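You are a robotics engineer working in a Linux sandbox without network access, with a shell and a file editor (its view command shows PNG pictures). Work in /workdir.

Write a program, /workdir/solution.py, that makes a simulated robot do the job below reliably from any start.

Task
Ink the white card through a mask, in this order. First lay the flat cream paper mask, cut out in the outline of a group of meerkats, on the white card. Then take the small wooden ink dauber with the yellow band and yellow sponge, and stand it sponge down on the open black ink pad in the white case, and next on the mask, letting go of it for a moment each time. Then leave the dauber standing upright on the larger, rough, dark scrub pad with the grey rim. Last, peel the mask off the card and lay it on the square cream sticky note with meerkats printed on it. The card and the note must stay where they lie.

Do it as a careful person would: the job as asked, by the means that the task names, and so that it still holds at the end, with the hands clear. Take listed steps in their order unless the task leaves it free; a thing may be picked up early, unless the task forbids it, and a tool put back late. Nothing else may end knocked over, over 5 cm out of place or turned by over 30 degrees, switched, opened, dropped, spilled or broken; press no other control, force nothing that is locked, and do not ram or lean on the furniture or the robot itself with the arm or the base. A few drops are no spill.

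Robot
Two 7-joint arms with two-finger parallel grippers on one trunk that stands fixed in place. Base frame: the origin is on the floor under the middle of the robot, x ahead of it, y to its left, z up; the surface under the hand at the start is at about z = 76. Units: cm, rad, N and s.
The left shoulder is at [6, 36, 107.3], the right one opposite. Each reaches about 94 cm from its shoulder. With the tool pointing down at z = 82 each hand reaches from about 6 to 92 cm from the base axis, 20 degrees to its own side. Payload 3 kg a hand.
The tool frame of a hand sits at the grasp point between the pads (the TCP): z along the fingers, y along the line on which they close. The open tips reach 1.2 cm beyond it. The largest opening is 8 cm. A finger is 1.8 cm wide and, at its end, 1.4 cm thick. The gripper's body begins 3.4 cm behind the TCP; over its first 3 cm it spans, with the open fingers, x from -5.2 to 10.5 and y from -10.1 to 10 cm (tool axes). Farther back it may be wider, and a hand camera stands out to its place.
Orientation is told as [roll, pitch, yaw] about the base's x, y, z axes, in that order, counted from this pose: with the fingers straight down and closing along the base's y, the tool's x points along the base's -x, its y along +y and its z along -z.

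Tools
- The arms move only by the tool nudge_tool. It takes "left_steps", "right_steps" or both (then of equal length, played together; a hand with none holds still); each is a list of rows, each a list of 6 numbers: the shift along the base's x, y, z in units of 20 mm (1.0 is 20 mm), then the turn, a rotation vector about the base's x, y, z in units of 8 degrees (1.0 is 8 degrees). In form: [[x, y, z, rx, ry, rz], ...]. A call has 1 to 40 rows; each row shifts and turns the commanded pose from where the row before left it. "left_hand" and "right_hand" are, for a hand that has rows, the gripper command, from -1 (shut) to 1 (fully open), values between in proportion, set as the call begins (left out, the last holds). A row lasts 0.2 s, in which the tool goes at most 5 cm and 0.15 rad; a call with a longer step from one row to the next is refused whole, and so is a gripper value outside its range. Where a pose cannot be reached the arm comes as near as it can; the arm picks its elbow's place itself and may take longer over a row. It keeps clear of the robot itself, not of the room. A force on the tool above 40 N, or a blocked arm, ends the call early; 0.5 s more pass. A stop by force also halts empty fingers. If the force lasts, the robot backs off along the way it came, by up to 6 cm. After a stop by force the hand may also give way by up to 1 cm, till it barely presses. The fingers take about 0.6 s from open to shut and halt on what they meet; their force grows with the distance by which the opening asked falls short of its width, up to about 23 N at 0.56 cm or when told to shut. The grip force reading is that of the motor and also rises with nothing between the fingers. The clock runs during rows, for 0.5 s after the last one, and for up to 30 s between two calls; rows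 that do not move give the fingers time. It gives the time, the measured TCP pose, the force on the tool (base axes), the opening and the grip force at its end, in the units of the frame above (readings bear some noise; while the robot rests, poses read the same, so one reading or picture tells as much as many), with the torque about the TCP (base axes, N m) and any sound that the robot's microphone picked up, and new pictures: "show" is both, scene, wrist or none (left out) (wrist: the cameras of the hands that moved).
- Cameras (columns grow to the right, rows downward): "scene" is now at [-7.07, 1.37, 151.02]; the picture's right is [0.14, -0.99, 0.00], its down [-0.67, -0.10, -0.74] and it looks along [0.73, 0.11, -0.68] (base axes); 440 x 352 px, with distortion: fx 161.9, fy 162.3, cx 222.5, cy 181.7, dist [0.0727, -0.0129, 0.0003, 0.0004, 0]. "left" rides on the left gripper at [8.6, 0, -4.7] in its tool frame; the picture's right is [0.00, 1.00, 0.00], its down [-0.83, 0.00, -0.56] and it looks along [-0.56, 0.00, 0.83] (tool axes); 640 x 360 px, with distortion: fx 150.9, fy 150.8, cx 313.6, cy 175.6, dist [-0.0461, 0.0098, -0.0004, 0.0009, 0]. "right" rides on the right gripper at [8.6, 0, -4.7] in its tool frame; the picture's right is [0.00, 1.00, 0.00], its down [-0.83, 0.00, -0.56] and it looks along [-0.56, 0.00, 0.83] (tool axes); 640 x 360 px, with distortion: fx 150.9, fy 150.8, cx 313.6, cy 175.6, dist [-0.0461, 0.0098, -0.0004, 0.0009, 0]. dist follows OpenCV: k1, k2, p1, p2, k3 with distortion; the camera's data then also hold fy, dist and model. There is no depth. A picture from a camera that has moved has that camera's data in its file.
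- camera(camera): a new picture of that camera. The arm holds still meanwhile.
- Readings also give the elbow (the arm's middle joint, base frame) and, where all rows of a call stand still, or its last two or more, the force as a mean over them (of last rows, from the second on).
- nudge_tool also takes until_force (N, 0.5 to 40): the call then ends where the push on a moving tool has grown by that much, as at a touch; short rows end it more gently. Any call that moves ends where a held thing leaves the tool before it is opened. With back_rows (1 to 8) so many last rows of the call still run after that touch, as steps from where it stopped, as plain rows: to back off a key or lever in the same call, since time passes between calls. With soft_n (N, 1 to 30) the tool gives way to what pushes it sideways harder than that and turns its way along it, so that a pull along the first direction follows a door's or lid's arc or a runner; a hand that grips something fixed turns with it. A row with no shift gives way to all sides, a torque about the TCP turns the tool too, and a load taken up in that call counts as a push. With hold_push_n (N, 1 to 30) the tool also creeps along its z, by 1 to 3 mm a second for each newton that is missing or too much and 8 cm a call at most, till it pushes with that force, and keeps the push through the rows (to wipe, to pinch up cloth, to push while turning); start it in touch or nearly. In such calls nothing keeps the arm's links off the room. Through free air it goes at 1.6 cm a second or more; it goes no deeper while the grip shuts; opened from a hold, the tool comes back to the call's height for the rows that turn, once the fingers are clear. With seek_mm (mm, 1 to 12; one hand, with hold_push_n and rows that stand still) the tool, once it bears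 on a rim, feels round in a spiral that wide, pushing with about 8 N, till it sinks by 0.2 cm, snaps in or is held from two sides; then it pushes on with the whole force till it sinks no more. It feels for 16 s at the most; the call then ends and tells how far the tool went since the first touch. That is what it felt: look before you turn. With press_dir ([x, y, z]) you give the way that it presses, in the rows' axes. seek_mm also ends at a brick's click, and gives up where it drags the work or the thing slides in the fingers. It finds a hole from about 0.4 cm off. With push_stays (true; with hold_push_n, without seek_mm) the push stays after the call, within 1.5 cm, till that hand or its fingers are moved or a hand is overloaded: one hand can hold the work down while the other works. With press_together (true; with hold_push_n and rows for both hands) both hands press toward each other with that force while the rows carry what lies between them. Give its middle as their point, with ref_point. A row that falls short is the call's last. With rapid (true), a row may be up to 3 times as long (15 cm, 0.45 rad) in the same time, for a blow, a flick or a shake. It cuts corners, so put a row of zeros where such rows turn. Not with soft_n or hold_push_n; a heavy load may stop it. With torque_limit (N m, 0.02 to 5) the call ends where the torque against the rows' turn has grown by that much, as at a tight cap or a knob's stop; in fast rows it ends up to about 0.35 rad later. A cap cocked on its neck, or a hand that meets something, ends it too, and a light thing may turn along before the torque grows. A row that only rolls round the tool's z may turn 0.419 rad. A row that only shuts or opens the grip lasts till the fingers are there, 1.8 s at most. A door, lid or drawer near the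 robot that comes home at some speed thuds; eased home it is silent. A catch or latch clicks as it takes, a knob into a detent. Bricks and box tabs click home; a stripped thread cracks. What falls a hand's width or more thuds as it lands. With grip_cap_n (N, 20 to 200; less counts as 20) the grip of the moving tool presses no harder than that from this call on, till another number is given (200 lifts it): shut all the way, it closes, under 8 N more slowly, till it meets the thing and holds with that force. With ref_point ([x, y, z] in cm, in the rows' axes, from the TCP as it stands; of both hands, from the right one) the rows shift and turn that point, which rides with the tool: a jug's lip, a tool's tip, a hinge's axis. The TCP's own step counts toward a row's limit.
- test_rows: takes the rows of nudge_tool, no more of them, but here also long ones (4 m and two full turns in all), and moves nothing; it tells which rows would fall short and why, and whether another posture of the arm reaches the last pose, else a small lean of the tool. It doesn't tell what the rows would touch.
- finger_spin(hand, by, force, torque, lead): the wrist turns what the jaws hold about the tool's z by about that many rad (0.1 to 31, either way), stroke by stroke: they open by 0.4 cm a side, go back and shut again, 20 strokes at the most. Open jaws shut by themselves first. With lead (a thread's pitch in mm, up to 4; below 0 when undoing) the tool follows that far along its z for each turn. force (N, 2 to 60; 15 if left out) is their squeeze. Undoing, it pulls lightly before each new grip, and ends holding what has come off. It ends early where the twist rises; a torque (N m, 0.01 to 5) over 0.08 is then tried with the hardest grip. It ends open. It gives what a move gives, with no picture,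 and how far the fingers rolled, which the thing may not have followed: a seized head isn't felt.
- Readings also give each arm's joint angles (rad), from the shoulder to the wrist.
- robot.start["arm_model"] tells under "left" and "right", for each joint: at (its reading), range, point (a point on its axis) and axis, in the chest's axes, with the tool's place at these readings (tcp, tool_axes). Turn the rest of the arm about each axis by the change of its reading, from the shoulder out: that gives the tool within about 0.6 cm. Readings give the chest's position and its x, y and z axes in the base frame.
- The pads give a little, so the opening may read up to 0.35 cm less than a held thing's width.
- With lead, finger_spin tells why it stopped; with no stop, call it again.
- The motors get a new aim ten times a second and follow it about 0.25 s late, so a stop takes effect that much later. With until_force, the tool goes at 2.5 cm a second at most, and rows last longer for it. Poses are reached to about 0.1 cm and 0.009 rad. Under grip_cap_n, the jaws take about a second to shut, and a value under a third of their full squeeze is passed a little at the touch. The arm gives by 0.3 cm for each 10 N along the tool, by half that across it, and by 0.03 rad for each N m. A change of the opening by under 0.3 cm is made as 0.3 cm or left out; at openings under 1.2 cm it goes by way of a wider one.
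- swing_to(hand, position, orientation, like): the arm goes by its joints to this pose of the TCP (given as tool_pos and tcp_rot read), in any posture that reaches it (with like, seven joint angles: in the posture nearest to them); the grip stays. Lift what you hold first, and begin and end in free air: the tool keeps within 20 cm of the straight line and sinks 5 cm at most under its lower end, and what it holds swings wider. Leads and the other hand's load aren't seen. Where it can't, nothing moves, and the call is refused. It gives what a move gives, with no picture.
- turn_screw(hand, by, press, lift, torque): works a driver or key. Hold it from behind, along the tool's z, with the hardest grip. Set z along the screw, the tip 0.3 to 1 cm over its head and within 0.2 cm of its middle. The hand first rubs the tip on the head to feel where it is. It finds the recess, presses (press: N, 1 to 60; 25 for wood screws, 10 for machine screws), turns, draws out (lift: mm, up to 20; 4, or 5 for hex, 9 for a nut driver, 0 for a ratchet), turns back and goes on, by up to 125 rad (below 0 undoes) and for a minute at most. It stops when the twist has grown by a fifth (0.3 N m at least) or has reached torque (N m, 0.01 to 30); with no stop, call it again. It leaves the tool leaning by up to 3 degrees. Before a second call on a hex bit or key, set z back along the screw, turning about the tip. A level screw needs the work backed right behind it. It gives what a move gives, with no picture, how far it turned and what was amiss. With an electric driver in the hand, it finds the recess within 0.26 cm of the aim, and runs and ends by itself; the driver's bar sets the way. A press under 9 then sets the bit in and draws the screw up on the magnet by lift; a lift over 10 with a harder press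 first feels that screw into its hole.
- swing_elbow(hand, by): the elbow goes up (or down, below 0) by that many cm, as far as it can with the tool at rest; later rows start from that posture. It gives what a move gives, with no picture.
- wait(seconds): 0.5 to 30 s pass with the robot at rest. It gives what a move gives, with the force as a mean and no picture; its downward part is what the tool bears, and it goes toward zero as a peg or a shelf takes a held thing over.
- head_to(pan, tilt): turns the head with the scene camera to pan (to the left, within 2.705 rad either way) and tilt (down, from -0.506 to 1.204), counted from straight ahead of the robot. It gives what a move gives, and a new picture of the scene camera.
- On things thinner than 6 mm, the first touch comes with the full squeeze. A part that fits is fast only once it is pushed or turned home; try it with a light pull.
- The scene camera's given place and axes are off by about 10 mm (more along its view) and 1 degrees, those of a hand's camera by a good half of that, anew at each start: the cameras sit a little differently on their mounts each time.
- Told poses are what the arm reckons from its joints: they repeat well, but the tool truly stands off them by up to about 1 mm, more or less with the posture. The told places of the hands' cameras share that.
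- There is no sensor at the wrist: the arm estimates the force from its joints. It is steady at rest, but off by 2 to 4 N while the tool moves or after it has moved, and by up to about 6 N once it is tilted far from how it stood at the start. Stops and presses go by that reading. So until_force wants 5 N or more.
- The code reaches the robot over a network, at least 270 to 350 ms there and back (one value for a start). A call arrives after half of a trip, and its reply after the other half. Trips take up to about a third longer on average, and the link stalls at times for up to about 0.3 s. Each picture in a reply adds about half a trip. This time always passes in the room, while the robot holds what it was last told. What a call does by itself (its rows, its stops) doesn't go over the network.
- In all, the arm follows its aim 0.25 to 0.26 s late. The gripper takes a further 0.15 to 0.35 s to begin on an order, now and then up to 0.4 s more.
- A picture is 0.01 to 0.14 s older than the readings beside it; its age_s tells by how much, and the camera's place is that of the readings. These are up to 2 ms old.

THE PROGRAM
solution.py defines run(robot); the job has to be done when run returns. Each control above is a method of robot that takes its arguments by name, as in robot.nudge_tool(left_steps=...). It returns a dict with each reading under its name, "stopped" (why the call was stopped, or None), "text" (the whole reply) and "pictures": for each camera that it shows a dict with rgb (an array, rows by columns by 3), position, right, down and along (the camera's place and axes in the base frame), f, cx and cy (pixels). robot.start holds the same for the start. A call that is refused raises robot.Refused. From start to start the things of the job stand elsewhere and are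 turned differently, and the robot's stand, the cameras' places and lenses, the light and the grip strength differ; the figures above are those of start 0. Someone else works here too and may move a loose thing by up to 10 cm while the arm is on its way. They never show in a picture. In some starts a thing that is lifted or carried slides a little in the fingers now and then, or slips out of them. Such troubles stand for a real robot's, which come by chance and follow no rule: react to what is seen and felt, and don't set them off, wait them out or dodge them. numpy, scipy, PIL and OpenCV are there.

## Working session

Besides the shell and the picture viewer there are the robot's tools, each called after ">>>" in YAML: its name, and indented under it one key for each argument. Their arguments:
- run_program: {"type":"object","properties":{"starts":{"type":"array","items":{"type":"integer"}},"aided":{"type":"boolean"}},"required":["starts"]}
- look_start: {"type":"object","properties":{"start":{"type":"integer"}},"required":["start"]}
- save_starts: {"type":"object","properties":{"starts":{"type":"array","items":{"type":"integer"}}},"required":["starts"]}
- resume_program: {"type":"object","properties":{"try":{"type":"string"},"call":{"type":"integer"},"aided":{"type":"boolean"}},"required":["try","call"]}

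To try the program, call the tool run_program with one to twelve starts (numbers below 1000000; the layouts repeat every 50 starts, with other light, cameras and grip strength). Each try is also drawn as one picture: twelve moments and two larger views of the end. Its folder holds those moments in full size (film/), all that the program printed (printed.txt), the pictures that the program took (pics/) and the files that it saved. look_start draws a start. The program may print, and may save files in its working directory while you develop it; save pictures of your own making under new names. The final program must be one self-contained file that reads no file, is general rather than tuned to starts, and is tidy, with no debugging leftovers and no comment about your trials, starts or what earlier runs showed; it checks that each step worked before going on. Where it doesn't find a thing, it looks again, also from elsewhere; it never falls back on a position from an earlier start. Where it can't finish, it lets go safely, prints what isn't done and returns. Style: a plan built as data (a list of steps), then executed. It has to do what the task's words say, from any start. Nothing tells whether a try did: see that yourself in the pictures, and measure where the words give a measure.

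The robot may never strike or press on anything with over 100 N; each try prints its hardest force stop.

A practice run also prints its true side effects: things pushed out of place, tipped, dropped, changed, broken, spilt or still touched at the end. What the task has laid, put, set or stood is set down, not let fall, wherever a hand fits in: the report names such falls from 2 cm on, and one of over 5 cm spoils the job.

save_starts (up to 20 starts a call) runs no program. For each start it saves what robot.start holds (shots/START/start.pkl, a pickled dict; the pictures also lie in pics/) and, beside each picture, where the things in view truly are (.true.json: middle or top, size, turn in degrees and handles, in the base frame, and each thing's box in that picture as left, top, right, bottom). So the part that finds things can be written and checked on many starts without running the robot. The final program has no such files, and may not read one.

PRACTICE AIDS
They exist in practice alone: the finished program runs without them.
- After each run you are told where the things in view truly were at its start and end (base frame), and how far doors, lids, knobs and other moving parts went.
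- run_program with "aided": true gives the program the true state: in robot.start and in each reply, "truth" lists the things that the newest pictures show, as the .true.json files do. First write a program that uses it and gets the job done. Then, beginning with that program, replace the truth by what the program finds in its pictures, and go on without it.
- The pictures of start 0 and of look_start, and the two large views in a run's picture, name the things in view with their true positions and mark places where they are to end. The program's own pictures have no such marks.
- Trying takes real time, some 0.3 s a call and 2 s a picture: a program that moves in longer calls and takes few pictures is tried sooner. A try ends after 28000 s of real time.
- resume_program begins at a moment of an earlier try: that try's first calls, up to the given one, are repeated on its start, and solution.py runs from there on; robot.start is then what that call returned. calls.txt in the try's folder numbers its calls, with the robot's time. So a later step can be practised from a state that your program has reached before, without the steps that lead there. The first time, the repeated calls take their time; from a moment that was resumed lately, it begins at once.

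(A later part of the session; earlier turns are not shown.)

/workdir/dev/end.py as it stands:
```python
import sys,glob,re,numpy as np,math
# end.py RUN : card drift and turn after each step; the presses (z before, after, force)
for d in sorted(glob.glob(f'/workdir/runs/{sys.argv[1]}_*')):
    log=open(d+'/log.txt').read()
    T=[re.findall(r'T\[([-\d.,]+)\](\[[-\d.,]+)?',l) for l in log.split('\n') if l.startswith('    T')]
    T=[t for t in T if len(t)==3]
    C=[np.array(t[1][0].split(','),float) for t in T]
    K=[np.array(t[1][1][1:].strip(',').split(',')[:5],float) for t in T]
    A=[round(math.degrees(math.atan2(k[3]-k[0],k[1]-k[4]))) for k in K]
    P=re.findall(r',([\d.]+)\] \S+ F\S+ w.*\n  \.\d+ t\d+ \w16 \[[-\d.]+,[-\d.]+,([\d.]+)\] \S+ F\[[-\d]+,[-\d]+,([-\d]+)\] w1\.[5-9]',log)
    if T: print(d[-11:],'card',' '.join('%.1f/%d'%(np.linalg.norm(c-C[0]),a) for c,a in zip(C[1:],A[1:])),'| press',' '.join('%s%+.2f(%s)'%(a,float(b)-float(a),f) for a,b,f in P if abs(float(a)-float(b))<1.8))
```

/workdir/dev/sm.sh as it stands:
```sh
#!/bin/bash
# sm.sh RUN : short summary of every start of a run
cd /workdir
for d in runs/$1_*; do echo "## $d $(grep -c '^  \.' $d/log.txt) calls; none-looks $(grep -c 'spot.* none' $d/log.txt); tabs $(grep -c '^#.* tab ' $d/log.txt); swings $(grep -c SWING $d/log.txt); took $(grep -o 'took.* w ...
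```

>>> run_program:
  starts: [83,84,85,86,88,89,100,101,103,104]
  aided: true

```text
start 83: the program ran to its end; ended at 593 s after 298 calls; force stops 0; side effects: none; picture: runs/076_start83/film.png
truly, at the start (base frame, cm): flat meerkat mask middle [46.4, -15.0, 76.0], its own corners [[45.0, -11.6, 76.0], [45.0, -18.4, 76.0], [48.9, -16.2, 76.0], [49.1, -15.1, 76.0]], 100% lying open; white stamped card middle [60.9, -9.5, 76.3], its own corners [[55.8, -3.1, 76.3], [55.8, -15.8, 76.3], [66.0, -15.8, 76.3], [66.0, -3.1, 76.3]], 100% lying open; yellow ink dauber middle [41.0, -13.4, 78.5], turned -47.0 degrees; black ink pad middle [74.3, -31.2, 77.7], turned -84.0 degrees; stamp scrub pad middle [29.9, 23.4, 76.7], turned -11.0 degrees; stamped sticky note middle [58.8, -24.3, 76.5], its own corners [[55.0, -20.5, 76.3], [55.0, -28.1, 76.3], [62.6, -28.1, 76.8], [62.5, -20.5, 76.8]], 100% lying open; grid paper pad middle [66.7, -17.1, 76.1], turned -90.0 degrees; ink pad lid middle [74.3, -31.2, 76.7], turned -84.0 degrees; blue cap middle [76.0, 28.0, 77.6], turned -90.0 degrees; blue ink cube middle [76.0, 28.0, 76.8], turned -90.0 degrees; meerkat stamp middle [74.1, -5.6, 78.3], turned -87.0 degrees; red cap middle [74.0, 35.0, 77.6], turned -90.0 degrees; large acrylic block middle [74.8, -6.1, 77.1], turned -86.0 degrees; red ink cube middle [74.0, 35.0, 76.8], turned -90.0 degrees; cream card middle [56.5, -61.0, 76.0], its own corners [[52.5, -56.0, 76.0], [53.1, -66.4, 76.0], [60.5, -66.1, 76.0], [59.9, -55.6, 76.0]], 100% lying open
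truly, at the end (base frame, cm): flat meerkat mask middle [58.0, -24.5, 76.4], its own corners [[56.5, -21.2, 76.3], [56.9, -27.9, 76.3], [59.6, -25.6, 77.3], [59.5, -24.5, 77.3]], 100% lying open; white stamped card middle [61.1, -9.5, 76.3], its own corners [[56.0, -3.2, 76.3], [56.0, -15.9, 76.3], [66.1, -15.9, 76.3], [66.1, -3.2, 76.3]], 100% lying open; yellow ink dauber middle [29.9, 23.7, 79.9], turned -165.0 degrees; black ink pad middle [74.5, -31.2, 77.7], turned -84.0 degrees; stamp scrub pad middle [29.9, 23.4, 76.7], turned -11.0 degrees; stamped sticky note middle [58.8, -24.3, 76.5], its own corners [[55.0, -20.5, 76.3], [55.1, -28.1, 76.3], [62.6, -28.1, 76.8], [62.5, -20.5, 76.8]], 100% lying open; disc magnet middle [56.3, 48.6, 77.4], turned -90.0 degrees; disc magnet middle [59.0, 48.6, 77.4], turned -90.0 degrees; cream card middle [56.5, -61.0, 76.0], its own corners [[52.5, -56.0, 76.0], [53.1, -66.4, 76.0], [60.5, -66.1, 76.0], [59.9, -55.6, 76.0]], 100% lying open; stamping press middle [65.5, 55.0, 77.3], turned -90.0 degrees; red cap middle [74.0, 35.0, 77.6], turned -90.0 degrees; red ink cube middle [74.0, 35.0, 76.8], turned -90.0 degrees; grid paper pad middle [66.7, -17.1, 76.1], turned -90.0 degrees; balloon stamp middle [76.2, 55.0, 87.3], turned -90.0 degrees; ink pad lid middle [74.4, -31.2, 76.7], turned -84.0 degrees; lid of the stamping press middle [76.9, 55.0, 87.6], turned to 112.0 degrees (shut 0.0, open 112.0)
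truly, parts that move: lid of the stamping press turns from 0 (shut) to 112 (open) degrees: 112 at the start, 112 to 112 on the way, 112 at the end; lid of the red ink pad turns from 0 (shut) to 170 (open) degrees: -0 at the start, -0 to -0 on the way, -0 at the end

start 84: the program ran to its end; ended at 1660 s after 646 calls; force stops 0; side effects: none; picture: runs/076_start84/film.png
truly, at the start (base frame, cm): flat meerkat mask middle [41.4, 0.0, 76.0], its own corners [[40.0, 3.4, 76.0], [40.0, -3.4, 76.0], [43.9, -1.2, 76.0], [44.1, -0.1, 76.0]], 100% lying open; white stamped card middle [55.9, 5.6, 76.3], its own corners [[50.8, 11.9, 76.3], [50.8, -0.8, 76.3], [61.0, -0.8, 76.3], [61.0, 11.9, 76.3]], 100% lying open; yellow ink dauber middle [32.4, -6.6, 78.5], turned -81.0 degrees; black ink pad middle [69.3, -16.2, 77.7], turned -84.0 degrees; stamp scrub pad middle [24.5, 10.4, 76.6], turned -177.0 degrees; stamped sticky note middle [53.8, -9.3, 76.5], its own corners [[50.0, -5.5, 76.3], [50.0, -13.1, 76.3], [57.6, -13.0, 76.8], [57.5, -5.4, 76.8]], 100% lying open; meerkat stamp middle [69.1, 9.4, 78.3], turned -87.0 degrees; large acrylic block middle [69.8, 8.9, 77.1], turned -86.0 degrees; ink pad lid middle [69.3, -16.2, 76.7], turned -84.0 degrees; grid paper pad middle [61.7, -2.1, 76.1], turned -90.0 degrees; cream card middle [51.5, -46.0, 76.0], its own corners [[47.5, -41.0, 76.0], [48.1, -51.4, 76.0], [55.5, -51.0, 76.0], [54.9, -40.6, 76.0]], 100% lying open; lid of the red ink pad middle [64.7, -45.0, 77.7], turned to -0.0 degrees (shut 0.0, open 170.0); small acrylic block middle [87.0, 20.0, 76.8], turned -95.0 degrees; red ink pad middle [65.0, -45.0, 76.7], turned -90.0 degrees; long acrylic block middle [88.0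, 6.0, 76.8], turned -87.0 degrees; blue cap middle [71.0, 43.0, 77.6], turned -90.0 degrees
truly, at the end (base frame, cm): flat meerkat mask middle [55.4, 4.4, 76.4], its own corners [[54.0, 7.8, 76.4], [54.0, 1.0, 76.4], [57.2, 3.2, 77.0], [57.2, 4.3, 77.0]], 100% lying open; white stamped card middle [56.1, 5.6, 76.3], its own corners [[51.0, 11.9, 76.3], [51.0, -0.8, 76.3], [61.2, -0.8, 76.3], [61.1, 11.9, 76.3]], 100% lying open; yellow ink dauber middle [55.3, 4.1, 78.9], turned -80.0 degrees; black ink pad middle [69.3, -16.1, 77.7], turned -84.0 degrees; stamp scrub pad middle [24.5, 10.4, 76.6], turned -177.0 degrees; stamped sticky note middle [53.8, -9.3, 76.5], its own corners [[50.0, -5.5, 76.3], [50.1, -13.1, 76.3], [57.6, -13.1, 76.8], [57.5, -5.5, 76.8]], 100% lying open; cream card middle [51.5, -46.0, 76.0], its own corners [[47.5, -41.0, 76.0], [48.1, -51.4, 76.0], [55.5, -51.0, 76.0], [54.9, -40.6, 76.0]], 100% lying open; lid of the red ink pad middle [64.7, -45.0, 77.7], turned to -0.0 degrees (shut 0.0, open 170.0); red ink pad middle [65.0, -45.0, 76.7], turned -90.0 degrees; blue card middle [51.0, -60.0, 76.0], its own corners [[47.7, -54.5, 76.0], [46.9, -65.0, 76.0], [54.3, -65.5, 76.0], [55.1, -55.0, 76.0]], 100% lying open; disc magnet middle [51.3, 63.6, 77.4], turned -90.0 degrees; disc magnet middle [54.0, 63.6, 77.4], turned -90.0 degrees; blue cap middle [71.0, 43.0, 77.6], turned -90.0 degrees; red cap middle [69.0, 50.0, 77.6], turned -90.0 degrees; blue ink cube middle [71.0, 43.0, 76.8], turned -90.0 degrees; red ink cube middle [69.0, 50.0, 76.8], turned -90.0 degrees
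truly, parts that move: lid of the red ink pad turns from 0 (shut) to 170 (open) degrees: -0 at the start, -0 to -0 on the way, -0 at the end; lid of the blue ink pad turns from 0 (shut) to 170 (open) degrees: -0 at the start, -0 to -0 on the way, -0 at the end
leave the dauber on the scrub pad: the scrub pad is not to be seen
leave the dauber on the scrub pad: the scrub pad is not to be seen
leave the dauber on the scrub pad: the scrub pad is not to be seen
leave the dauber on the scrub pad: the scrub pad is not to be seen
leave the dauber on the scrub pad: the scrub pad is not to be seen
leave the dauber on the scrub pad: the scrub pad is not to be seen
leave the dauber on the scrub pad: the scrub pad is not to be seen
leave the dauber on the scrub pad: the scrub pad is not to be seen
leave the dauber on the scrub pad: the scrub pad is not to be seen
leave the dauber on the scrub pad: the scrub pad is not to be seen
leave the dauber on the scrub pad: the scrub pad is not to be seen
leave the dauber on the scrub pad: the scrub pad is not to be seen
leave the dauber on the scrub pad: the scrub pad is not to be seen
leave the dauber on the scrub pad: the scrub pad is not to be seen
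leave the dauber on the scrub pad: the scrub pad is not to be seen
leave the dauber on the scrub pad: the scrub pad is not to be seen
leave the dauber on the scrub pad: the scrub pad is not to be seen
leave the dauber on the scrub pad: the scrub pad is not to be seen
leave the dauber on the scrub pad: the scrub pad is not to be seen
leave the dauber on the scrub pad: the scrub pad is not to be seen
Not done: leave the dauber on the scrub pad; lay the mask on the sticky note; see that the dauber still stands

start 85: the program ran to its end; ended at 538 s after 269 calls; force stops 0; side effects: none; picture: runs/076_start85/film.png
truly, at the start (base frame, cm): flat meerkat mask middle [51.4, 0.0, 76.0], its own corners [[50.0, 3.4, 76.0], [50.0, -3.4, 76.0], [53.9, -1.2, 76.0], [54.1, -0.1, 76.0]], 100% lying open; white stamped card middle [65.9, 5.6, 76.3], its own corners [[60.8, 11.9, 76.3], [60.8, -0.8, 76.3], [71.0, -0.8, 76.3], [71.0, 11.9, 76.3]], 100% lying open; yellow ink dauber middle [40.4, -8.3, 78.5], turned 92.0 degrees; black ink pad middle [79.3, -16.2, 77.7], turned -84.0 degrees; stamp scrub pad middle [36.8, 14.5, 76.7], turned -78.0 degrees; stamped sticky note middle [63.8, -9.3, 76.5], its own corners [[60.0, -5.5, 76.3], [60.0, -13.1, 76.3], [67.6, -13.0, 76.8], [67.5, -5.4, 76.8]], 100% lying open; ink pad lid middle [79.3, -16.2, 76.7], turned -84.0 degrees; grid paper pad middle [71.7, -2.1, 76.1], turned -90.0 degrees; meerkat stamp middle [79.1, 9.4, 78.3], turned -87.0 degrees; cream card middle [61.5, -46.0, 76.0], its own corners [[57.5, -41.0, 76.0], [58.1, -51.4, 76.0], [65.5, -51.0, 76.0], [64.9, -40.6, 76.0]], 100% lying open; lid of the red ink pad middle [74.7, -45.0, 77.7], turned to -0.0 degrees (shut 0.0, open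 170.0); red ink pad middle [75.0, -45.0, 76.7], turned -90.0 degrees; large acrylic block middle [79.8, 8.9, 77.1], turned -86.0 degrees; blue cap middle [81.0, 43.0, 77.6], turned -90.0 degrees; blue ink cube middle [81.0, 43.0, 76.8], turned -90.0 degrees
truly, at the end (base frame, cm): flat meerkat mask middle [63.1, -9.4, 76.4], its own corners [[61.6, -6.1, 76.3], [62.0, -12.8, 76.3], [64.5, -10.5, 77.2], [64.5, -9.4, 77.2]], 100% lying open; white stamped card middle [66.0, 5.6, 76.3], its own corners [[60.9, 11.9, 76.3], [61.0, -0.8, 76.3], [71.2, -0.7, 76.3], [71.1, 12.0, 76.3]], 100% lying open; yellow ink dauber middle [36.8, 14.8, 79.9], turned 99.0 degrees; black ink pad middle [79.4, -16.1, 77.7], turned -84.0 degrees; stamp scrub pad middle [36.8, 14.5, 76.7], turned -78.0 degrees; stamped sticky note middle [63.8, -9.3, 76.3], its own corners [[60.0, -5.5, 76.3], [60.1, -13.1, 76.3], [67.6, -13.0, 76.3], [67.6, -5.4, 76.3]], 100% lying open; cream card middle [61.5, -46.0, 76.0], its own corners [[57.5, -41.0, 76.0], [58.1, -51.4, 76.0], [65.5, -51.0, 76.0], [64.9, -40.6, 76.0]], 100% lying open; blue card middle [61.0, -60.0, 76.0], its own corners [[57.7, -54.5, 76.0], [56.9, -65.0, 76.0], [64.3, -65.5, 76.0], [65.1, -55.0, 76.0]], 100% lying open; lid of the red ink pad middle [74.7, -45.0, 77.7], turned to -0.0 degrees (shut 0.0, open 170.0); disc magnet middle [64.0, 63.6, 77.4], turned -90.0 degrees; red ink pad middle [75.0, -45.0, 76.7], turned -90.0 degrees; red cap middle [79.0, 50.0, 77.6], turned -90.0 degrees
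truly, parts that move: lid of the red ink pad turns from 0 (shut) to 170 (open) degrees: -0 at the start, -0 to -0 on the way, -0 at the end

start 86: the program ran to its end; ended at 515 s after 252 calls; force stops 0; side effects: none; picture: runs/076_start86/film.png
truly, at the start (base frame, cm): flat meerkat mask middle [41.4, -5.0, 76.0], its own corners [[40.0, -1.6, 76.0], [40.0, -8.4, 76.0], [43.9, -6.2, 76.0], [44.1, -5.1, 76.0]], 100% lying open; white stamped card middle [55.9, 0.5, 76.3], its own corners [[50.8, 6.9, 76.3], [50.8, -5.8, 76.3], [61.0, -5.8, 76.3], [61.0, 6.9, 76.3]], 100% lying open; yellow ink dauber middle [37.5, -43.8, 78.5], turned -133.0 degrees; black ink pad middle [69.3, -21.2, 77.7], turned -84.0 degrees; stamp scrub pad middle [42.1, 32.6, 76.7], turned 53.0 degrees; stamped sticky note middle [53.8, -14.3, 76.5], its own corners [[50.0, -10.5, 76.3], [50.0, -18.1, 76.3], [57.6, -18.1, 76.8], [57.5, -10.5, 76.8]], 100% lying open; meerkat stamp middle [69.1, 4.4, 78.3], turned -87.0 degrees; large acrylic block middle [69.8, 3.9, 77.1], turned -86.0 degrees; small acrylic block middle [87.0, 15.0, 76.8], turned -95.0 degrees; blue cap middle [71.0, 38.0, 77.6], turned -90.0 degrees; blue ink cube middle [71.0, 38.0, 76.8], turned -90.0 degrees; grid paper pad middle [61.7, -7.1, 76.1], turned -90.0 degrees; lid of the red ink pad middle [64.7, -50.0, 77.7], turned to -0.0 degrees (shut 0.0, open 170.0); cream card middle [51.5, -51.0, 76.0], its own corners [[47.5, -46.0, 76.0], [48.1, -56.4, 76.0], [55.5, -56.1, 76.0], [54.9, -45.6, 76.0]], 100% lying open; long acrylic block middle [88.0, 1.0, 76.8], turned -87.0 degrees; red ink pad middle [65.0, -50.0, 76.7], turned -90.0 degrees
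truly, at the end (base frame, cm): flat meerkat mask middle [53.3, -14.1, 76.5], its own corners [[52.0, -10.7, 76.3], [51.9, -17.5, 76.3], [54.5, -15.3, 77.6], [54.5, -14.2, 77.5]], 100% lying open; white stamped card middle [56.1, 0.6, 76.3], its own corners [[51.0, 6.9, 76.3], [51.0, -5.8, 76.3], [61.1, -5.8, 76.3], [61.1, 6.9, 76.3]], 100% lying open; yellow ink dauber middle [42.2, 32.7, 79.9], turned -126.0 degrees; black ink pad middle [69.2, -21.2, 77.7], turned -84.0 degrees; stamp scrub pad middle [42.1, 32.6, 76.7], turned 53.0 degrees; stamped sticky note middle [53.8, -14.3, 76.5], its own corners [[50.0, -10.5, 76.3], [50.1, -18.1, 76.3], [57.6, -18.1, 76.8], [57.5, -10.5, 76.8]], 100% lying open; cream card middle [51.5, -51.0, 76.0], its own corners [[47.5, -46.0, 76.0], [48.1, -56.4, 76.0], [55.5, -56.1, 76.0], [54.9, -45.6, 76.0]], 100% lying open; lid of the red ink pad middle [64.7, -50.0, 77.7], turned to -0.0 degrees (shut 0.0, open 170.0); red ink pad middle [65.0, -50.0, 76.7], turned -90.0 degrees; red cap middle [69.0, 45.0, 77.6], turned -90.0 degrees; red ink cube middle [69.0, 45.0, 76.8], turned -90.0 degrees; blue cap middle [71.0, 38.0, 77.6], turned -90.0 degrees; blue ink cube middle [71.0, 38.0, 76.8], turned -90.0 degrees; blue card middle [51.0, -65.0, 76.0], its own corners [[47.7, -59.5, 76.0], [46.9, -70.0, 76.0], [54.3, -70.5, 76.0], [55.0, -60.0, 76.0]], 100% lying open; ink pad lid middle [69.3, -21.2, 76.7], turned -84.0 degrees; stamping press middle [60.5, 65.0, 77.3], turned -90.0 degrees
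truly, parts that move: lid of the red ink pad turns from 0 (shut) to 170 (open) degrees: -0 at the start, -0 to -0 on the way, -0 at the end; lid of the blue ink pad turns from 0 (shut) to 170 (open) degrees: -0 at the start, -0 to -0 on the way, -0 at the end

start 88: the program ran to its end; ended at 2334 s after 1046 calls; force stops 0; side effects: mask is still touched; picture: runs/076_start88/film.png
truly, at the start (base frame, cm): flat meerkat mask middle [41.4, -5.0, 76.0], its own corners [[40.0, -1.6, 76.0], [40.0, -8.4, 76.0], [43.9, -6.2, 76.0], [44.1, -5.1, 76.0]], 100% lying open; white stamped card middle [55.9, 0.5, 76.3], its own corners [[50.8, 6.9, 76.3], [50.8, -5.8, 76.3], [61.0, -5.8, 76.3], [61.0, 6.9, 76.3]], 100% lying open; yellow ink dauber middle [38.1, -44.3, 78.5], turned 93.0 degrees; black ink pad middle [69.3, -21.2, 77.7], turned -84.0 degrees; stamp scrub pad middle [31.5, 13.2, 76.7], turned -21.0 degrees; stamped sticky note middle [53.8, -14.3, 76.5], its own corners [[50.0, -10.5, 76.3], [50.0, -18.1, 76.3], [57.6, -18.1, 76.8], [57.5, -10.5, 76.8]], 100% lying open; grid paper pad middle [61.7, -7.1, 76.1], turned -90.0 degrees; meerkat stamp middle [69.1, 4.4, 78.3], turned -87.0 degrees; large acrylic block middle [69.8, 3.9, 77.1], turned -86.0 degrees; cream card middle [51.5, -51.0, 76.0], its own corners [[47.5, -46.0, 76.0], [48.1, -56.4, 76.0], [55.5, -56.1, 76.0], [54.9, -45.6, 76.0]], 100% lying open; ink pad lid middle [69.3, -21.2, 76.7], turned -84.0 degrees; lid of the red ink pad middle [64.7, -50.0, 77.7], turned to -0.0 degrees (shut 0.0, open 170.0); red ink pad middle [65.0, -50.0, 76.7], turned -90.0 degrees; blue card middle [51.0, -65.0, 76.0], its own corners [[47.7, -59.5, 76.0], [46.9, -70.0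, 76.0], [54.3, -70.5, 76.0], [55.0, -60.0, 76.0]], 100% lying open
truly, at the end (base frame, cm): flat meerkat mask middle [42.7, -41.9, 98.5], its own corners [[46.0, -43.0, 97.5], [39.3, -43.3, 98.4], [41.5, -39.9, 98.6], [42.5, -39.8, 98.7]], 100% lying open; white stamped card middle [55.9, 0.6, 76.3], its own corners [[50.8, 6.9, 76.3], [50.9, -5.8, 76.3], [61.0, -5.8, 76.3], [61.0, 6.9, 76.3]], 100% lying open; yellow ink dauber middle [38.1, -44.3, 78.5], turned 93.0 degrees; black ink pad middle [69.3, -21.2, 77.7], turned -84.0 degrees; stamp scrub pad middle [31.5, 13.2, 76.7], turned -21.0 degrees; stamped sticky note middle [53.8, -14.3, 76.5], its own corners [[50.0, -10.5, 76.3], [50.1, -18.1, 76.3], [57.6, -18.1, 76.8], [57.5, -10.5, 76.8]], 100% lying open; cream card middle [51.5, -51.0, 76.0], its own corners [[47.5, -46.0, 76.0], [48.1, -56.4, 76.0], [55.5, -56.1, 76.0], [54.9, -45.6, 76.0]], 100% lying open; disc magnet middle [51.3, 58.6, 77.4], turned -90.0 degrees; disc magnet middle [54.0, 58.6, 77.4], turned -90.0 degrees; lid of the red ink pad middle [64.7, -50.0, 77.7], turned to -0.0 degrees (shut 0.0, open 170.0); red ink pad middle [65.0, -50.0, 76.7], turned -90.0 degrees; red cap middle [69.0, 45.0, 77.6], turned -90.0 degrees; red ink cube middle [69.0, 45.0, 76.8], turned -90.0 degrees; blue cap middle [71.0, 38.0, 77.6], turned -90.0 degrees; blue ink cube middle [71.0, 38.0, 76.8], turned -90.0 degrees; blue card middle [51.0, -65.0, 76.0], its own corners [[47.7, -59.5, 76.0], [46.9, -70.0, 76.0], [54.3, -70.5, 76.0], [55.0, -60.0, 76.0]], 100% lying open
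truly, parts that move: lid of the red ink pad turns from 0 (shut) to 170 (open) degrees: -0 at the start, -0 to -0 on the way, -0 at the end; lid of the blue ink pad turns from 0 (shut) to 170 (open) degrees: -0 at the start, -0 to -0 on the way, -0 at the end
lay the mask on the card: the mask is not to be seen
lay the mask on the card: the mask is not to be seen
lay the mask on the card: the mask is not to be seen
lay the mask on the card: the mask is not to be seen
lay the mask on the card: the mask is not to be seen
lay the mask on the card: the mask is not to be seen
lay the mask on the card: the mask is not to be seen
lay the mask on the card: the mask is not to be seen
lay the mask on the card: the mask is not to be seen
lay the mask on the card: the mask is not to be seen
lay the mask on the card: the mask is not to be seen
lay the mask on the card: the mask is not to be seen
lay the mask on the card: the mask is not to be seen
lay the mask on the card: the mask is not to be seen
lay the mask on the card: the mask is not to be seen
lay the mask on the card: the mask is not to be seen
lay the mask on the card: the mask is not to be seen
lay the mask on the card: the mask is not to be seen
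lay the mask on the card: the mask is not to be seen
lay the mask on the card: the mask is not to be seen
Not done: lay the mask on the card; stand the dauber on the ink pad; stand the dauber on the mask; leave the dauber on the scrub pad; lay the mask on the sticky note; see that the dauber still stands

start 89: the program ran to its end; ended at 612 s after 305 calls; force stops 0; side effects: none; picture: runs/076_start89/film.png
truly, at the start (base frame, cm): flat meerkat mask middle [41.4, 0.0, 76.0], its own corners [[40.0, 3.4, 76.0], [40.0, -3.4, 76.0], [43.9, -1.2, 76.0], [44.1, -0.1, 76.0]], 100% lying open; white stamped card middle [55.9, 5.6, 76.3], its own corners [[50.8, 11.9, 76.3], [50.8, -0.8, 76.3], [61.0, -0.8, 76.3], [61.0, 11.9, 76.3]], 100% lying open; yellow ink dauber middle [29.7, -5.1, 78.5], turned 16.0 degrees; black ink pad middle [69.3, -16.2, 77.7], turned -84.0 degrees; stamp scrub pad middle [39.5, 12.8, 76.7], turned -97.0 degrees; stamped sticky note middle [53.8, -9.3, 76.5], its own corners [[50.0, -5.5, 76.3], [50.0, -13.1, 76.3], [57.6, -13.0, 76.8], [57.5, -5.4, 76.8]], 100% lying open; ink pad lid middle [69.3, -16.2, 76.7], turned -84.0 degrees; lid of the red ink pad middle [64.7, -45.0, 77.7], turned to -0.0 degrees (shut 0.0, open 170.0); red ink pad middle [65.0, -45.0, 76.7], turned -90.0 degrees; cream card middle [51.5, -46.0, 76.0], its own corners [[47.5, -41.0, 76.0], [48.1, -51.4, 76.0], [55.5, -51.0, 76.0], [54.9, -40.6, 76.0]], 100% lying open; grid paper pad middle [61.7, -2.1, 76.1], turned -90.0 degrees; meerkat stamp middle [69.1, 9.4, 78.3], turned -87.0 degrees; large acrylic block middle [69.8, 8.9, 77.1], turned -86.0 degrees; blue cap middle [71.0, 43.0, 77.6], turned -90.0 degrees; wooden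 sun stamp middle [82.5, -42.0, 77.2], turned -86.0 degrees; birthday cling stamp middle [87.5, -23.0, 76.2], turned -88.0 degrees
truly, at the end (base frame, cm): flat meerkat mask middle [53.2, -9.3, 76.5], its own corners [[51.8, -5.9, 76.3], [52.0, -12.7, 76.3], [54.4, -10.3, 77.6], [54.4, -9.2, 77.4]], 100% lying open; white stamped card middle [56.1, 5.3, 76.3], its own corners [[50.7, 11.4, 76.3], [51.2, -1.3, 76.3], [61.4, -0.9, 76.3], [60.9, 11.8, 76.3]], 100% lying open; yellow ink dauber middle [39.5, 13.0, 79.9], turned 15.0 degrees; black ink pad middle [69.4, -16.1, 77.7], turned -84.0 degrees; stamp scrub pad middle [39.5, 12.8, 76.7], turned -97.0 degrees; stamped sticky note middle [53.8, -9.3, 76.3], its own corners [[50.0, -5.5, 76.3], [50.1, -13.1, 76.3], [57.6, -13.1, 76.3], [57.5, -5.5, 76.3]], 100% lying open; cream card middle [51.5, -46.0, 76.0], its own corners [[47.5, -41.0, 76.0], [48.1, -51.4, 76.0], [55.5, -51.0, 76.0], [54.9, -40.6, 76.0]], 100% lying open; lid of the red ink pad middle [64.7, -45.0, 77.7], turned to -0.0 degrees (shut 0.0, open 170.0); red ink pad middle [65.0, -45.0, 76.7], turned -90.0 degrees; blue card middle [51.0, -60.0, 76.0], its own corners [[47.7, -54.5, 76.0], [46.9, -65.0, 76.0], [54.3, -65.5, 76.0], [55.1, -55.0, 76.0]], 100% lying open; blue cap middle [71.0, 43.0, 77.6], turned -90.0 degrees; red cap middle [69.0, 50.0, 77.6], turned -90.0 degrees; blue ink cube middle [71.0, 43.0, 76.8], turned -90.0 degrees; red ink cube middle [69.0, 50.0, 76.8], turned -90.0 degrees; lid of the blue ink pad middle [64.7, -60.0, 77.7], turned to -0.0 degrees (shut 0.0, open 170.0); blue ink pad middle [65.0, -60.0, 76.7], turned -90.0 degrees
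truly, parts that move: lid of the red ink pad turns from 0 (shut) to 170 (open) degrees: -0 at the start, -0 to -0 on the way, -0 at the end; lid of the blue ink pad turns from 0 (shut) to 170 (open) degrees: -0 at the start, -0 to -0 on the way, -0 at the end

start 100: the program ran to its end; ended at 529 s after 260 calls; force stops 0; side effects: none; picture: runs/076_start100/film.png
truly, at the start (base frame, cm): flat meerkat mask middle [51.4, -10.0, 76.0], its own corners [[50.0, -6.6, 76.0], [50.0, -13.4, 76.0], [53.9, -11.2, 76.0], [54.1, -10.1, 76.0]], 100% lying open; white stamped card middle [65.9, -4.5, 76.3], its own corners [[60.8, 1.9, 76.3], [60.8, -10.8, 76.3], [71.0, -10.8, 76.3], [71.0, 1.9, 76.3]], 100% lying open; yellow ink dauber middle [63.8, -45.7, 78.5], turned -142.0 degrees; black ink pad middle [79.3, -26.2, 77.7], turned -84.0 degrees; stamp scrub pad middle [36.5, 32.1, 76.7], turned 49.0 degrees; stamped sticky note middle [63.8, -19.3, 76.5], its own corners [[60.0, -15.5, 76.3], [60.0, -23.1, 76.3], [67.6, -23.1, 76.8], [67.5, -15.5, 76.8]], 100% lying open; grid paper pad middle [71.7, -12.1, 76.1], turned -90.0 degrees; ink pad lid middle [79.3, -26.2, 76.7], turned -84.0 degrees; meerkat stamp middle [79.1, -0.6, 78.3], turned -87.0 degrees; cream card middle [61.5, -56.0, 76.0], its own corners [[57.5, -51.0, 76.0], [58.1, -61.4, 76.0], [65.5, -61.1, 76.0], [64.9, -50.6, 76.0]], 100% lying open; blue cap middle [81.0, 33.0, 77.6], turned -90.0 degrees; large acrylic block middle [79.8, -1.1, 77.1], turned -86.0 degrees; blue ink cube middle [81.0, 33.0, 76.8], turned -90.0 degrees; red cap middle [79.0, 40.0, 77.6], turned -90.0 degrees; lid of the red ink pad middle [74.7, -55.0, 77.7], turned to -0.0 degrees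 (shut 0.0, open 170.0); red ink cube middle [79.0, 40.0, 76.8], turned -90.0 degrees
truly, at the end (base frame, cm): flat meerkat mask middle [63.2, -19.5, 76.5], its own corners [[61.6, -16.2, 76.3], [62.1, -23.0, 76.3], [64.6, -20.6, 77.4], [64.6, -19.5, 77.4]], 100% lying open; white stamped card middle [66.0, -4.4, 76.3], its own corners [[60.9, 1.9, 76.3], [60.9, -10.8, 76.3], [71.1, -10.8, 76.3], [71.1, 1.9, 76.3]], 100% lying open; yellow ink dauber middle [36.6, 32.4, 79.9], turned -143.0 degrees; black ink pad middle [79.4, -26.1, 77.7], turned -84.0 degrees; stamp scrub pad middle [36.5, 32.1, 76.7], turned 49.0 degrees; stamped sticky note middle [63.8, -19.3, 76.3], its own corners [[60.0, -15.5, 76.3], [60.1, -23.1, 76.3], [67.6, -23.1, 76.3], [67.6, -15.5, 76.3]], 100% lying open; disc magnet middle [61.3, 53.6, 77.4], turned -90.0 degrees; disc magnet middle [64.0, 53.6, 77.4], turned -90.0 degrees; cream card middle [61.5, -56.0, 76.0], its own corners [[57.5, -51.0, 76.0], [58.1, -61.4, 76.0], [65.5, -61.1, 76.0], [64.9, -50.6, 76.0]], 100% lying open; stamping press middle [70.5, 60.0, 77.3], turned -90.0 degrees; lid of the red ink pad middle [74.7, -55.0, 77.7], turned to -0.0 degrees (shut 0.0, open 170.0); red cap middle [79.0, 40.0, 77.6], turned -90.0 degrees; red ink cube middle [79.0, 40.0, 76.8], turned -90.0 degrees; red ink pad middle [75.0, -55.0, 76.7], turned -90.0 degrees; blue card middle [61.0, -70.0, 76.0], its own corners [[57.7, -64.5, 76.0], [56.9, -75.0, 76.0], [64.3, -75.5, 76.0], [65.0, -65.0, 76.0]], 100% lying open
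truly, parts that move: lid of the red ink pad turns from 0 (shut) to 170 (open) degrees: -0 at the start, -0 to -0 on the way, -0 at the end; lid of the blue ink pad turns from 0 (shut) to 170 (open) degrees: -0 at the start, -0 to -0 on the way, -0 at the end

start 101: the program ran to its end; ended at 488 s after 246 calls; force stops 0; side effects: none; picture: runs/076_start101/film.png
truly, at the start (base frame, cm): flat meerkat mask middle [46.4, 5.0, 76.0], its own corners [[45.0, 8.4, 76.0], [45.0, 1.6, 76.0], [48.9, 3.8, 76.0], [49.1, 4.9, 76.0]], 100% lying open; white stamped card middle [60.9, 10.5, 76.3], its own corners [[55.8, 16.9, 76.3], [55.8, 4.2, 76.3], [66.0, 4.2, 76.3], [66.0, 16.9, 76.3]], 100% lying open; yellow ink dauber middle [41.3, -25.2, 78.5], turned 128.0 degrees; black ink pad middle [74.3, -11.2, 77.7], turned -84.0 degrees; stamp scrub pad middle [50.7, 33.7, 76.7], turned 175.0 degrees; stamped sticky note middle [58.8, -4.3, 76.5], its own corners [[55.0, -0.5, 76.3], [55.0, -8.1, 76.3], [62.6, -8.1, 76.8], [62.5, -0.5, 76.8]], 100% lying open; cream card middle [56.5, -41.0, 76.0], its own corners [[52.5, -36.0, 76.0], [53.1, -46.4, 76.0], [60.5, -46.1, 76.0], [59.9, -35.6, 76.0]], 100% lying open; lid of the red ink pad middle [69.7, -40.0, 77.7], turned to -0.0 degrees (shut 0.0, open 170.0); red ink pad middle [70.0, -40.0, 76.7], turned -90.0 degrees; ink pad lid middle [74.3, -11.2, 76.7], turned -84.0 degrees; meerkat stamp middle [74.1, 14.4, 78.3], turned -87.0 degrees; large acrylic block middle [74.8, 13.9, 77.1], turned -86.0 degrees; grid paper pad middle [66.7, 2.9, 76.1], turned -90.0 degrees; blue cap middle [76.0, 48.0, 77.6], turned -90.0 degrees; blue ink cube middle [76.0, 48.0, 76.8], turned -90.0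 degrees; blue card middle [56.0, -55.0, 76.0], its own corners [[52.7, -49.5, 76.0], [51.9, -60.0, 76.0], [59.3, -60.5, 76.0], [60.0, -50.0, 76.0]], 100% lying open
truly, at the end (base frame, cm): flat meerkat mask middle [58.6, -4.2, 76.5], its own corners [[57.2, -0.8, 76.3], [57.4, -7.6, 76.3], [59.8, -5.3, 77.6], [59.7, -4.2, 77.5]], 100% lying open; white stamped card middle [61.3, 10.6, 76.3], its own corners [[55.9, 16.7, 76.3], [56.5, 4.0, 76.3], [66.7, 4.5, 76.3], [66.1, 17.2, 76.3]], 100% lying open; yellow ink dauber middle [50.6, 33.8, 79.9], turned 145.0 degrees; black ink pad middle [74.2, -11.2, 77.7], turned -84.0 degrees; stamp scrub pad middle [50.7, 33.7, 76.7], turned 175.0 degrees; stamped sticky note middle [58.8, -4.3, 76.3], its own corners [[55.0, -0.5, 76.3], [55.1, -8.1, 76.3], [62.6, -8.1, 76.3], [62.6, -0.5, 76.3]], 100% lying open; cream card middle [56.5, -41.0, 76.0], its own corners [[52.5, -36.0, 76.0], [53.1, -46.4, 76.0], [60.5, -46.1, 76.0], [59.9, -35.6, 76.0]], 100% lying open; blue card middle [56.0, -55.0, 76.0], its own corners [[52.7, -49.5, 76.0], [51.9, -60.0, 76.0], [59.3, -60.5, 76.0], [60.0, -50.0, 76.0]], 100% lying open; lid of the red ink pad middle [69.7, -40.0, 77.7], turned to -0.0 degrees (shut 0.0, open 170.0); red ink pad middle [70.0, -40.0, 76.7], turned -90.0 degrees; lid of the blue ink pad middle [69.7, -55.0, 77.7], turned to -0.0 degrees (shut 0.0, open 170.0); blue ink pad middle [70.0, -55.0, 76.7], turned -90.0 degrees; blue cap middle [76.0, 48.0, 77.6], turned -90.0 degrees; pink card middle [56.5, -69.5, 76.0], its own corners [[52.6, -64.4, 76.0], [53.0, -74.9, 76.0], [60.4, -74.6, 76.0], [60.0, -64.1, 76.0]], 100% lying open; blue ink cube middle [76.0, 48.0, 76.8], turned -90.0 degrees; red cap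 middle [74.0, 55.0, 77.6], turned -90.0 degrees
truly, parts that move: lid of the red ink pad turns from 0 (shut) to 170 (open) degrees: -0 at the start, -0 to -0 on the way, -0 at the end; lid of the blue ink pad turns from 0 (shut) to 170 (open) degrees: -0 at the start, -0 to -0 on the way, -0 at the end

start 103: the program ran to its end; ended at 564 s after 282 calls; force stops 0; side effects: none; picture: runs/076_start103/film.png
truly, at the start (base frame, cm): flat meerkat mask middle [41.4, 0.0, 76.0], its own corners [[40.0, 3.4, 76.0], [40.0, -3.4, 76.0], [43.9, -1.2, 76.0], [44.1, -0.1, 76.0]], 100% lying open; white stamped card middle [55.9, 5.5, 76.3], its own corners [[50.8, 11.9, 76.3], [50.8, -0.8, 76.3], [61.0, -0.8, 76.3], [61.0, 11.9, 76.3]], 100% lying open; yellow ink dauber middle [34.3, -23.3, 78.5], turned 70.0 degrees; black ink pad middle [69.3, -16.2, 77.7], turned -84.0 degrees; stamp scrub pad middle [30.8, 41.6, 76.7], turned 180.0 degrees; stamped sticky note middle [53.8, -9.3, 76.5], its own corners [[50.0, -5.5, 76.3], [50.0, -13.1, 76.3], [57.6, -13.1, 76.8], [57.5, -5.5, 76.8]], 100% lying open; ink pad lid middle [69.3, -16.2, 76.7], turned -84.0 degrees; cream card middle [51.5, -46.0, 76.0], its own corners [[47.5, -41.0, 76.0], [48.1, -51.4, 76.0], [55.5, -51.1, 76.0], [54.9, -40.6, 76.0]], 100% lying open; lid of the red ink pad middle [64.7, -45.0, 77.7], turned to -0.0 degrees (shut 0.0, open 170.0); red ink pad middle [65.0, -45.0, 76.7], turned -90.0 degrees; blue cap middle [71.0, 43.0, 77.6], turned -90.0 degrees; grid paper pad middle [61.7, -2.1, 76.1], turned -90.0 degrees; blue ink cube middle [71.0, 43.0, 76.8], turned -90.0 degrees; red cap middle [69.0, 50.0, 77.6], turned -90.0 degrees; meerkat stamp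 middle [69.1, 9.4, 78.3], turned -87.0 degrees; red ink cube middle [69.0, 50.0, 76.8], turned -90.0 degrees
truly, at the end (base frame, cm): flat meerkat mask middle [53.4, -9.2, 76.5], its own corners [[52.0, -5.8, 76.3], [52.0, -12.5, 76.3], [54.6, -10.3, 77.6], [54.6, -9.2, 77.5]], 100% lying open; white stamped card middle [56.0, 5.6, 76.3], its own corners [[50.9, 11.9, 76.3], [51.0, -0.8, 76.3], [61.2, -0.7, 76.3], [61.1, 12.0, 76.3]], 100% lying open; yellow ink dauber middle [30.7, 41.9, 79.9], turned -7.0 degrees; black ink pad middle [69.4, -16.1, 77.7], turned -84.0 degrees; stamp scrub pad middle [30.8, 41.6, 76.7], turned 180.0 degrees; stamped sticky note middle [53.8, -9.3, 76.3], its own corners [[50.0, -5.5, 76.3], [50.1, -13.1, 76.3], [57.6, -13.0, 76.3], [57.6, -5.4, 76.3]], 100% lying open; cream card middle [51.5, -46.0, 76.0], its own corners [[47.5, -41.0, 76.0], [48.1, -51.4, 76.0], [55.5, -51.1, 76.0], [54.9, -40.6, 76.0]], 100% lying open; lid of the red ink pad middle [64.7, -45.0, 77.7], turned to -0.0 degrees (shut 0.0, open 170.0); red ink pad middle [65.0, -45.0, 76.7], turned -90.0 degrees; blue card middle [51.0, -60.0, 76.0], its own corners [[47.7, -54.5, 76.0], [46.9, -65.0, 76.0], [54.3, -65.5, 76.0], [55.0, -55.0, 76.0]], 100% lying open; blue cap middle [71.0, 43.0, 77.6], turned -90.0 degrees; red cap middle [69.0, 50.0, 77.6], turned -90.0 degrees; blue ink cube middle [71.0, 43.0, 76.8], turned -90.0 degrees; red ink cube middle [69.0, 50.0, 76.8], turned -90.0 degrees; lid of the blue ink pad middle [64.7, -60.0, 77.7], turned to -0.0 degrees (shut 0.0, open 170.0); blue ink pad middle [65.0, -60.0, 76.7], turned -90.0 degrees
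truly, parts that move: lid of the red ink pad turns from 0 (shut) to 170 (open) degrees: -0 at the start, -0 to -0 on the way, -0 at the end; lid of the blue ink pad turns from 0 (shut) to 170 (open) degrees: -0 at the start, -0 to -0 on the way, -0 at the end

start 104: the program ran to its end; ended at 522 s after 263 calls; force stops 0; side effects: none; picture: runs/076_start104/film.png
truly, at the start (base frame, cm): flat meerkat mask middle [41.4, -5.0, 76.0], its own corners [[40.0, -1.6, 76.0], [40.0, -8.4, 76.0], [43.9, -6.2, 76.0], [44.1, -5.1, 76.0]], 100% lying open; white stamped card middle [55.9, 0.6, 76.3], its own corners [[50.8, 6.9, 76.3], [50.8, -5.8, 76.3], [61.0, -5.8, 76.3], [61.0, 6.9, 76.3]], 100% lying open; yellow ink dauber middle [39.5, -25.3, 78.5], turned 15.0 degrees; black ink pad middle [69.3, -21.2, 77.7], turned -84.0 degrees; stamp scrub pad middle [28.7, 15.5, 76.7], turned 157.0 degrees; stamped sticky note middle [53.8, -14.3, 76.5], its own corners [[50.0, -10.5, 76.3], [50.0, -18.1, 76.3], [57.6, -18.0, 76.8], [57.5, -10.4, 76.8]], 100% lying open; meerkat stamp middle [69.1, 4.4, 78.3], turned -87.0 degrees; large acrylic block middle [69.8, 3.9, 77.1], turned -86.0 degrees; cream card middle [51.5, -51.0, 76.0], its own corners [[47.5, -46.0, 76.0], [48.1, -56.4, 76.0], [55.5, -56.0, 76.0], [54.9, -45.6, 76.0]], 100% lying open; grid paper pad middle [61.7, -7.1, 76.1], turned -90.0 degrees; ink pad lid middle [69.3, -21.2, 76.7], turned -84.0 degrees; lid of the red ink pad middle [64.7, -50.0, 77.7], turned to -0.0 degrees (shut 0.0, open 170.0); blue cap middle [71.0, 38.0, 77.6], turned -90.0 degrees; red ink pad middle [65.0, -50.0, 76.7], turned -90.0 degrees; blue ink cube middle [71.0, 38.0, 76.8], turned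 -90.0 degrees; red cap middle [69.0, 45.0, 77.6], turned -90.0 degrees
truly, at the end (base frame, cm): flat meerkat mask middle [53.3, -14.5, 76.5], its own corners [[51.8, -11.1, 76.3], [52.1, -17.9, 76.3], [54.4, -15.6, 77.5], [54.4, -14.5, 77.4]], 100% lying open; white stamped card middle [56.2, 0.5, 76.3], its own corners [[51.0, 6.8, 76.3], [51.2, -5.9, 76.3], [61.4, -5.8, 76.3], [61.2, 6.9, 76.3]], 100% lying open; yellow ink dauber middle [28.7, 15.7, 79.9], turned -1.0 degrees; black ink pad middle [69.4, -21.2, 77.7], turned -84.0 degrees; stamp scrub pad middle [28.7, 15.5, 76.7], turned 157.0 degrees; stamped sticky note middle [53.8, -14.3, 76.3], its own corners [[50.0, -10.5, 76.3], [50.1, -18.1, 76.3], [57.6, -18.1, 76.3], [57.6, -10.5, 76.3]], 100% lying open; cream card middle [51.5, -51.0, 76.0], its own corners [[47.5, -46.0, 76.0], [48.1, -56.4, 76.0], [55.5, -56.0, 76.0], [54.9, -45.6, 76.0]], 100% lying open; lid of the red ink pad middle [64.7, -50.0, 77.7], turned to -0.0 degrees (shut 0.0, open 170.0); red ink pad middle [65.0, -50.0, 76.7], turned -90.0 degrees; red cap middle [69.0, 45.0, 77.6], turned -90.0 degrees; red ink cube middle [69.0, 45.0, 76.8], turned -90.0 degrees; blue cap middle [71.0, 38.0, 77.6], turned -90.0 degrees; blue card middle [51.0, -65.0, 76.0], its own corners [[47.7, -59.5, 76.0], [46.9, -70.0, 76.0], [54.3, -70.5, 76.0], [55.1, -60.0, 76.0]], 100% lying open; blue ink cube middle [71.0, 38.0, 76.8], turned -90.0 degrees; ink pad lid middle [69.3, -21.2, 76.7], turned -84.0 degrees; stamping press middle [60.5, 65.0, 77.3], turned -90.0 degrees
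truly, parts that move: lid of the red ink pad turns from 0 (shut) to 170 (open) degrees: -0 at the start, -0 to -0 on the way, -0 at the end; lid of the blue ink pad turns from 0 (shut) to 170 (open) degrees: -0 at the start, -0 to -0 on the way, -0 at the end
```

```bash
cd /workdir; dev/sm.sh 076 110; python3 dev/end.py 076 | cut -c1-70
```

```text
## runs/076_start100 260 calls; none-looks 2; tabs 1; swings 0; took w0.05 w0.11 ; blot 0.57
## runs/076_start101 246 calls; none-looks 4; tabs 1; swings 0; took w0.10 w0.10 ; blot 0.64
## runs/076_start103 282 calls; none-looks 3; tabs 1; swings 6; took w0.08 w0.10 ; blot 0.67
## runs/076_start104 263 calls; none-looks 4; tabs 1; swings 0; took w0.04 w0.09 ; blot 0.85
## runs/076_start83 298 calls; none-looks 4; tabs 1; swings 6; took w0.08 w0.11 ; blot 0.51
## runs/076_start84 646 calls; none-looks 164; tabs 1; swings 22; took w0.07 ; blot -1.00
!! leave the dauber on the scrub pad: the scrub pad is not to be seen
!! leave the dauber on the scrub pad: the scrub pad is not to be seen
!! leave the dauber on the scrub pad: the scrub pad is not to be seen
!! leave the dauber on the scrub pad: the scrub pad is not to be seen
!! leave the dauber on the scrub pad: the scrub pad is not to be seen
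!! leave the dauber on the scrub pad: the scrub pad is not to be seen
!! leave the dauber on the scrub pad: the scrub pad is not to be seen
!! leave the dauber on the scrub pad: the scrub pad is not to be seen
!! leave the dauber on the scrub pad: the scrub pad is not to be seen
!! leave the dauber on the scrub pad: the scrub pad is not to be seen
!! leave the dauber on the scrub pad: the scrub pad is not to be seen
!! leave the dauber on the scrub pad: the scrub pad is not to be seen
!! leave the dauber on the scrub pad: the scrub pad is not to be seen
!! leave the dauber on the scrub pad: the scrub pad is not to be seen
!! leave the dauber on the scrub pad: the scrub pad is not to be seen
!! leave the dauber on the scrub pad: the scrub pad is not to be seen
!! leave the dauber on the scrub pad: the scrub pad is not to be seen
!! leave the dauber on the scrub pad: the scrub pad is not to be seen
!! leave the dauber on the scrub pad: the scrub pad is not to be seen
!! leave the dauber on the scrub pad: the scrub pad is not to be seen
!! Not done: leave the dauber on the scrub pad; lay the mask on the sticky note; see that the dauber still sta
## runs/076_start85 269 calls; none-looks 2; tabs 1; swings 0; took w0.08 w0.11 ; blot 0.67
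## runs/076_start86 252 calls; none-looks 3; tabs 1; swings 0; took w0.10 w0.10 ; blot 0.70
## runs/076_start88 1046 calls; none-looks 310; tabs 1; swings 13; took w0.00 ; blot -1.00
!! lay the mask on the card: the mask is not to be seen
!! lay the mask on the card: the mask is not to be seen
!! lay the mask on the card: the mask is not to be seen
!! lay the mask on the card: the mask is not to be seen
!! lay the mask on the card: the mask is not to be seen
!! lay the mask on the card: the mask is not to be seen
!! lay the mask on the card: the mask is not to be seen
!! lay the mask on the card: the mask is not to be seen
!! lay the mask on the card: the mask is not to be seen
!! lay the mask on the card: the mask is not to be seen
!! lay the mask on the card: the mask is not to be seen
!! lay the mask on the card: the mask is not to be seen
!! lay the mask on the card: the mask is not to be seen
!! lay the mask on the card: the mask is not to be seen
!! lay the mask on the card: the mask is not to be seen
!! lay the mask on the card: the mask is not to be seen
!! lay the mask on the card: the mask is not to be seen
!! lay the mask on the card: the mask is not to be seen
!! lay the mask on the card: the mask is not to be seen
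!! lay the mask on the card: the mask is not to be seen
!! Not done: lay the mask on the card; stand the dauber on the ink pad; stand the dauber on the mask; leave th
## runs/076_start89 305 calls; none-looks 23; tabs 1; swings 0; took w0.08 w0.12 ; blot 0.61
76_start100 card 0.1/0 0.1/0 0.1/0 0.1/0 0.1/0 0.1/0 | press 82.60-0.0
76_start101 card 0.0/0 0.0/0 0.1/0 0.1/0 0.4/3 0.4/3 | press 82.58-0.0
76_start103 card 0.1/1 0.1/1 0.2/1 0.2/1 0.1/0 0.1/0 | press 82.51-0.0
76_start104 card 0.1/0 0.1/0 0.1/0 0.1/0 0.3/1 0.3/1 | press 82.66-0.0
076_start83 card 0.1/0 0.1/0 0.1/0 0.1/0 0.2/0 0.2/0 | press 80.00-0.0
076_start84 card 0.1/0 0.1/0 0.2/0 0.2/0 | press 79.95+0.00(8) 82.60-0
076_start85 card 0.1/0 0.1/0 0.1/0 0.1/0 0.1/0 0.1/0 | press 79.97+0.0
076_start86 card 0.1/0 0.1/0 0.1/0 0.2/1 0.2/0 0.2/0 | press 82.57-0.0
076_start88 card 0.1/0 | press 
076_start89 card 0.3/1 0.3/1 0.4/3 0.4/3 0.4/2 0.4/2 | press 80.00+0.0
```

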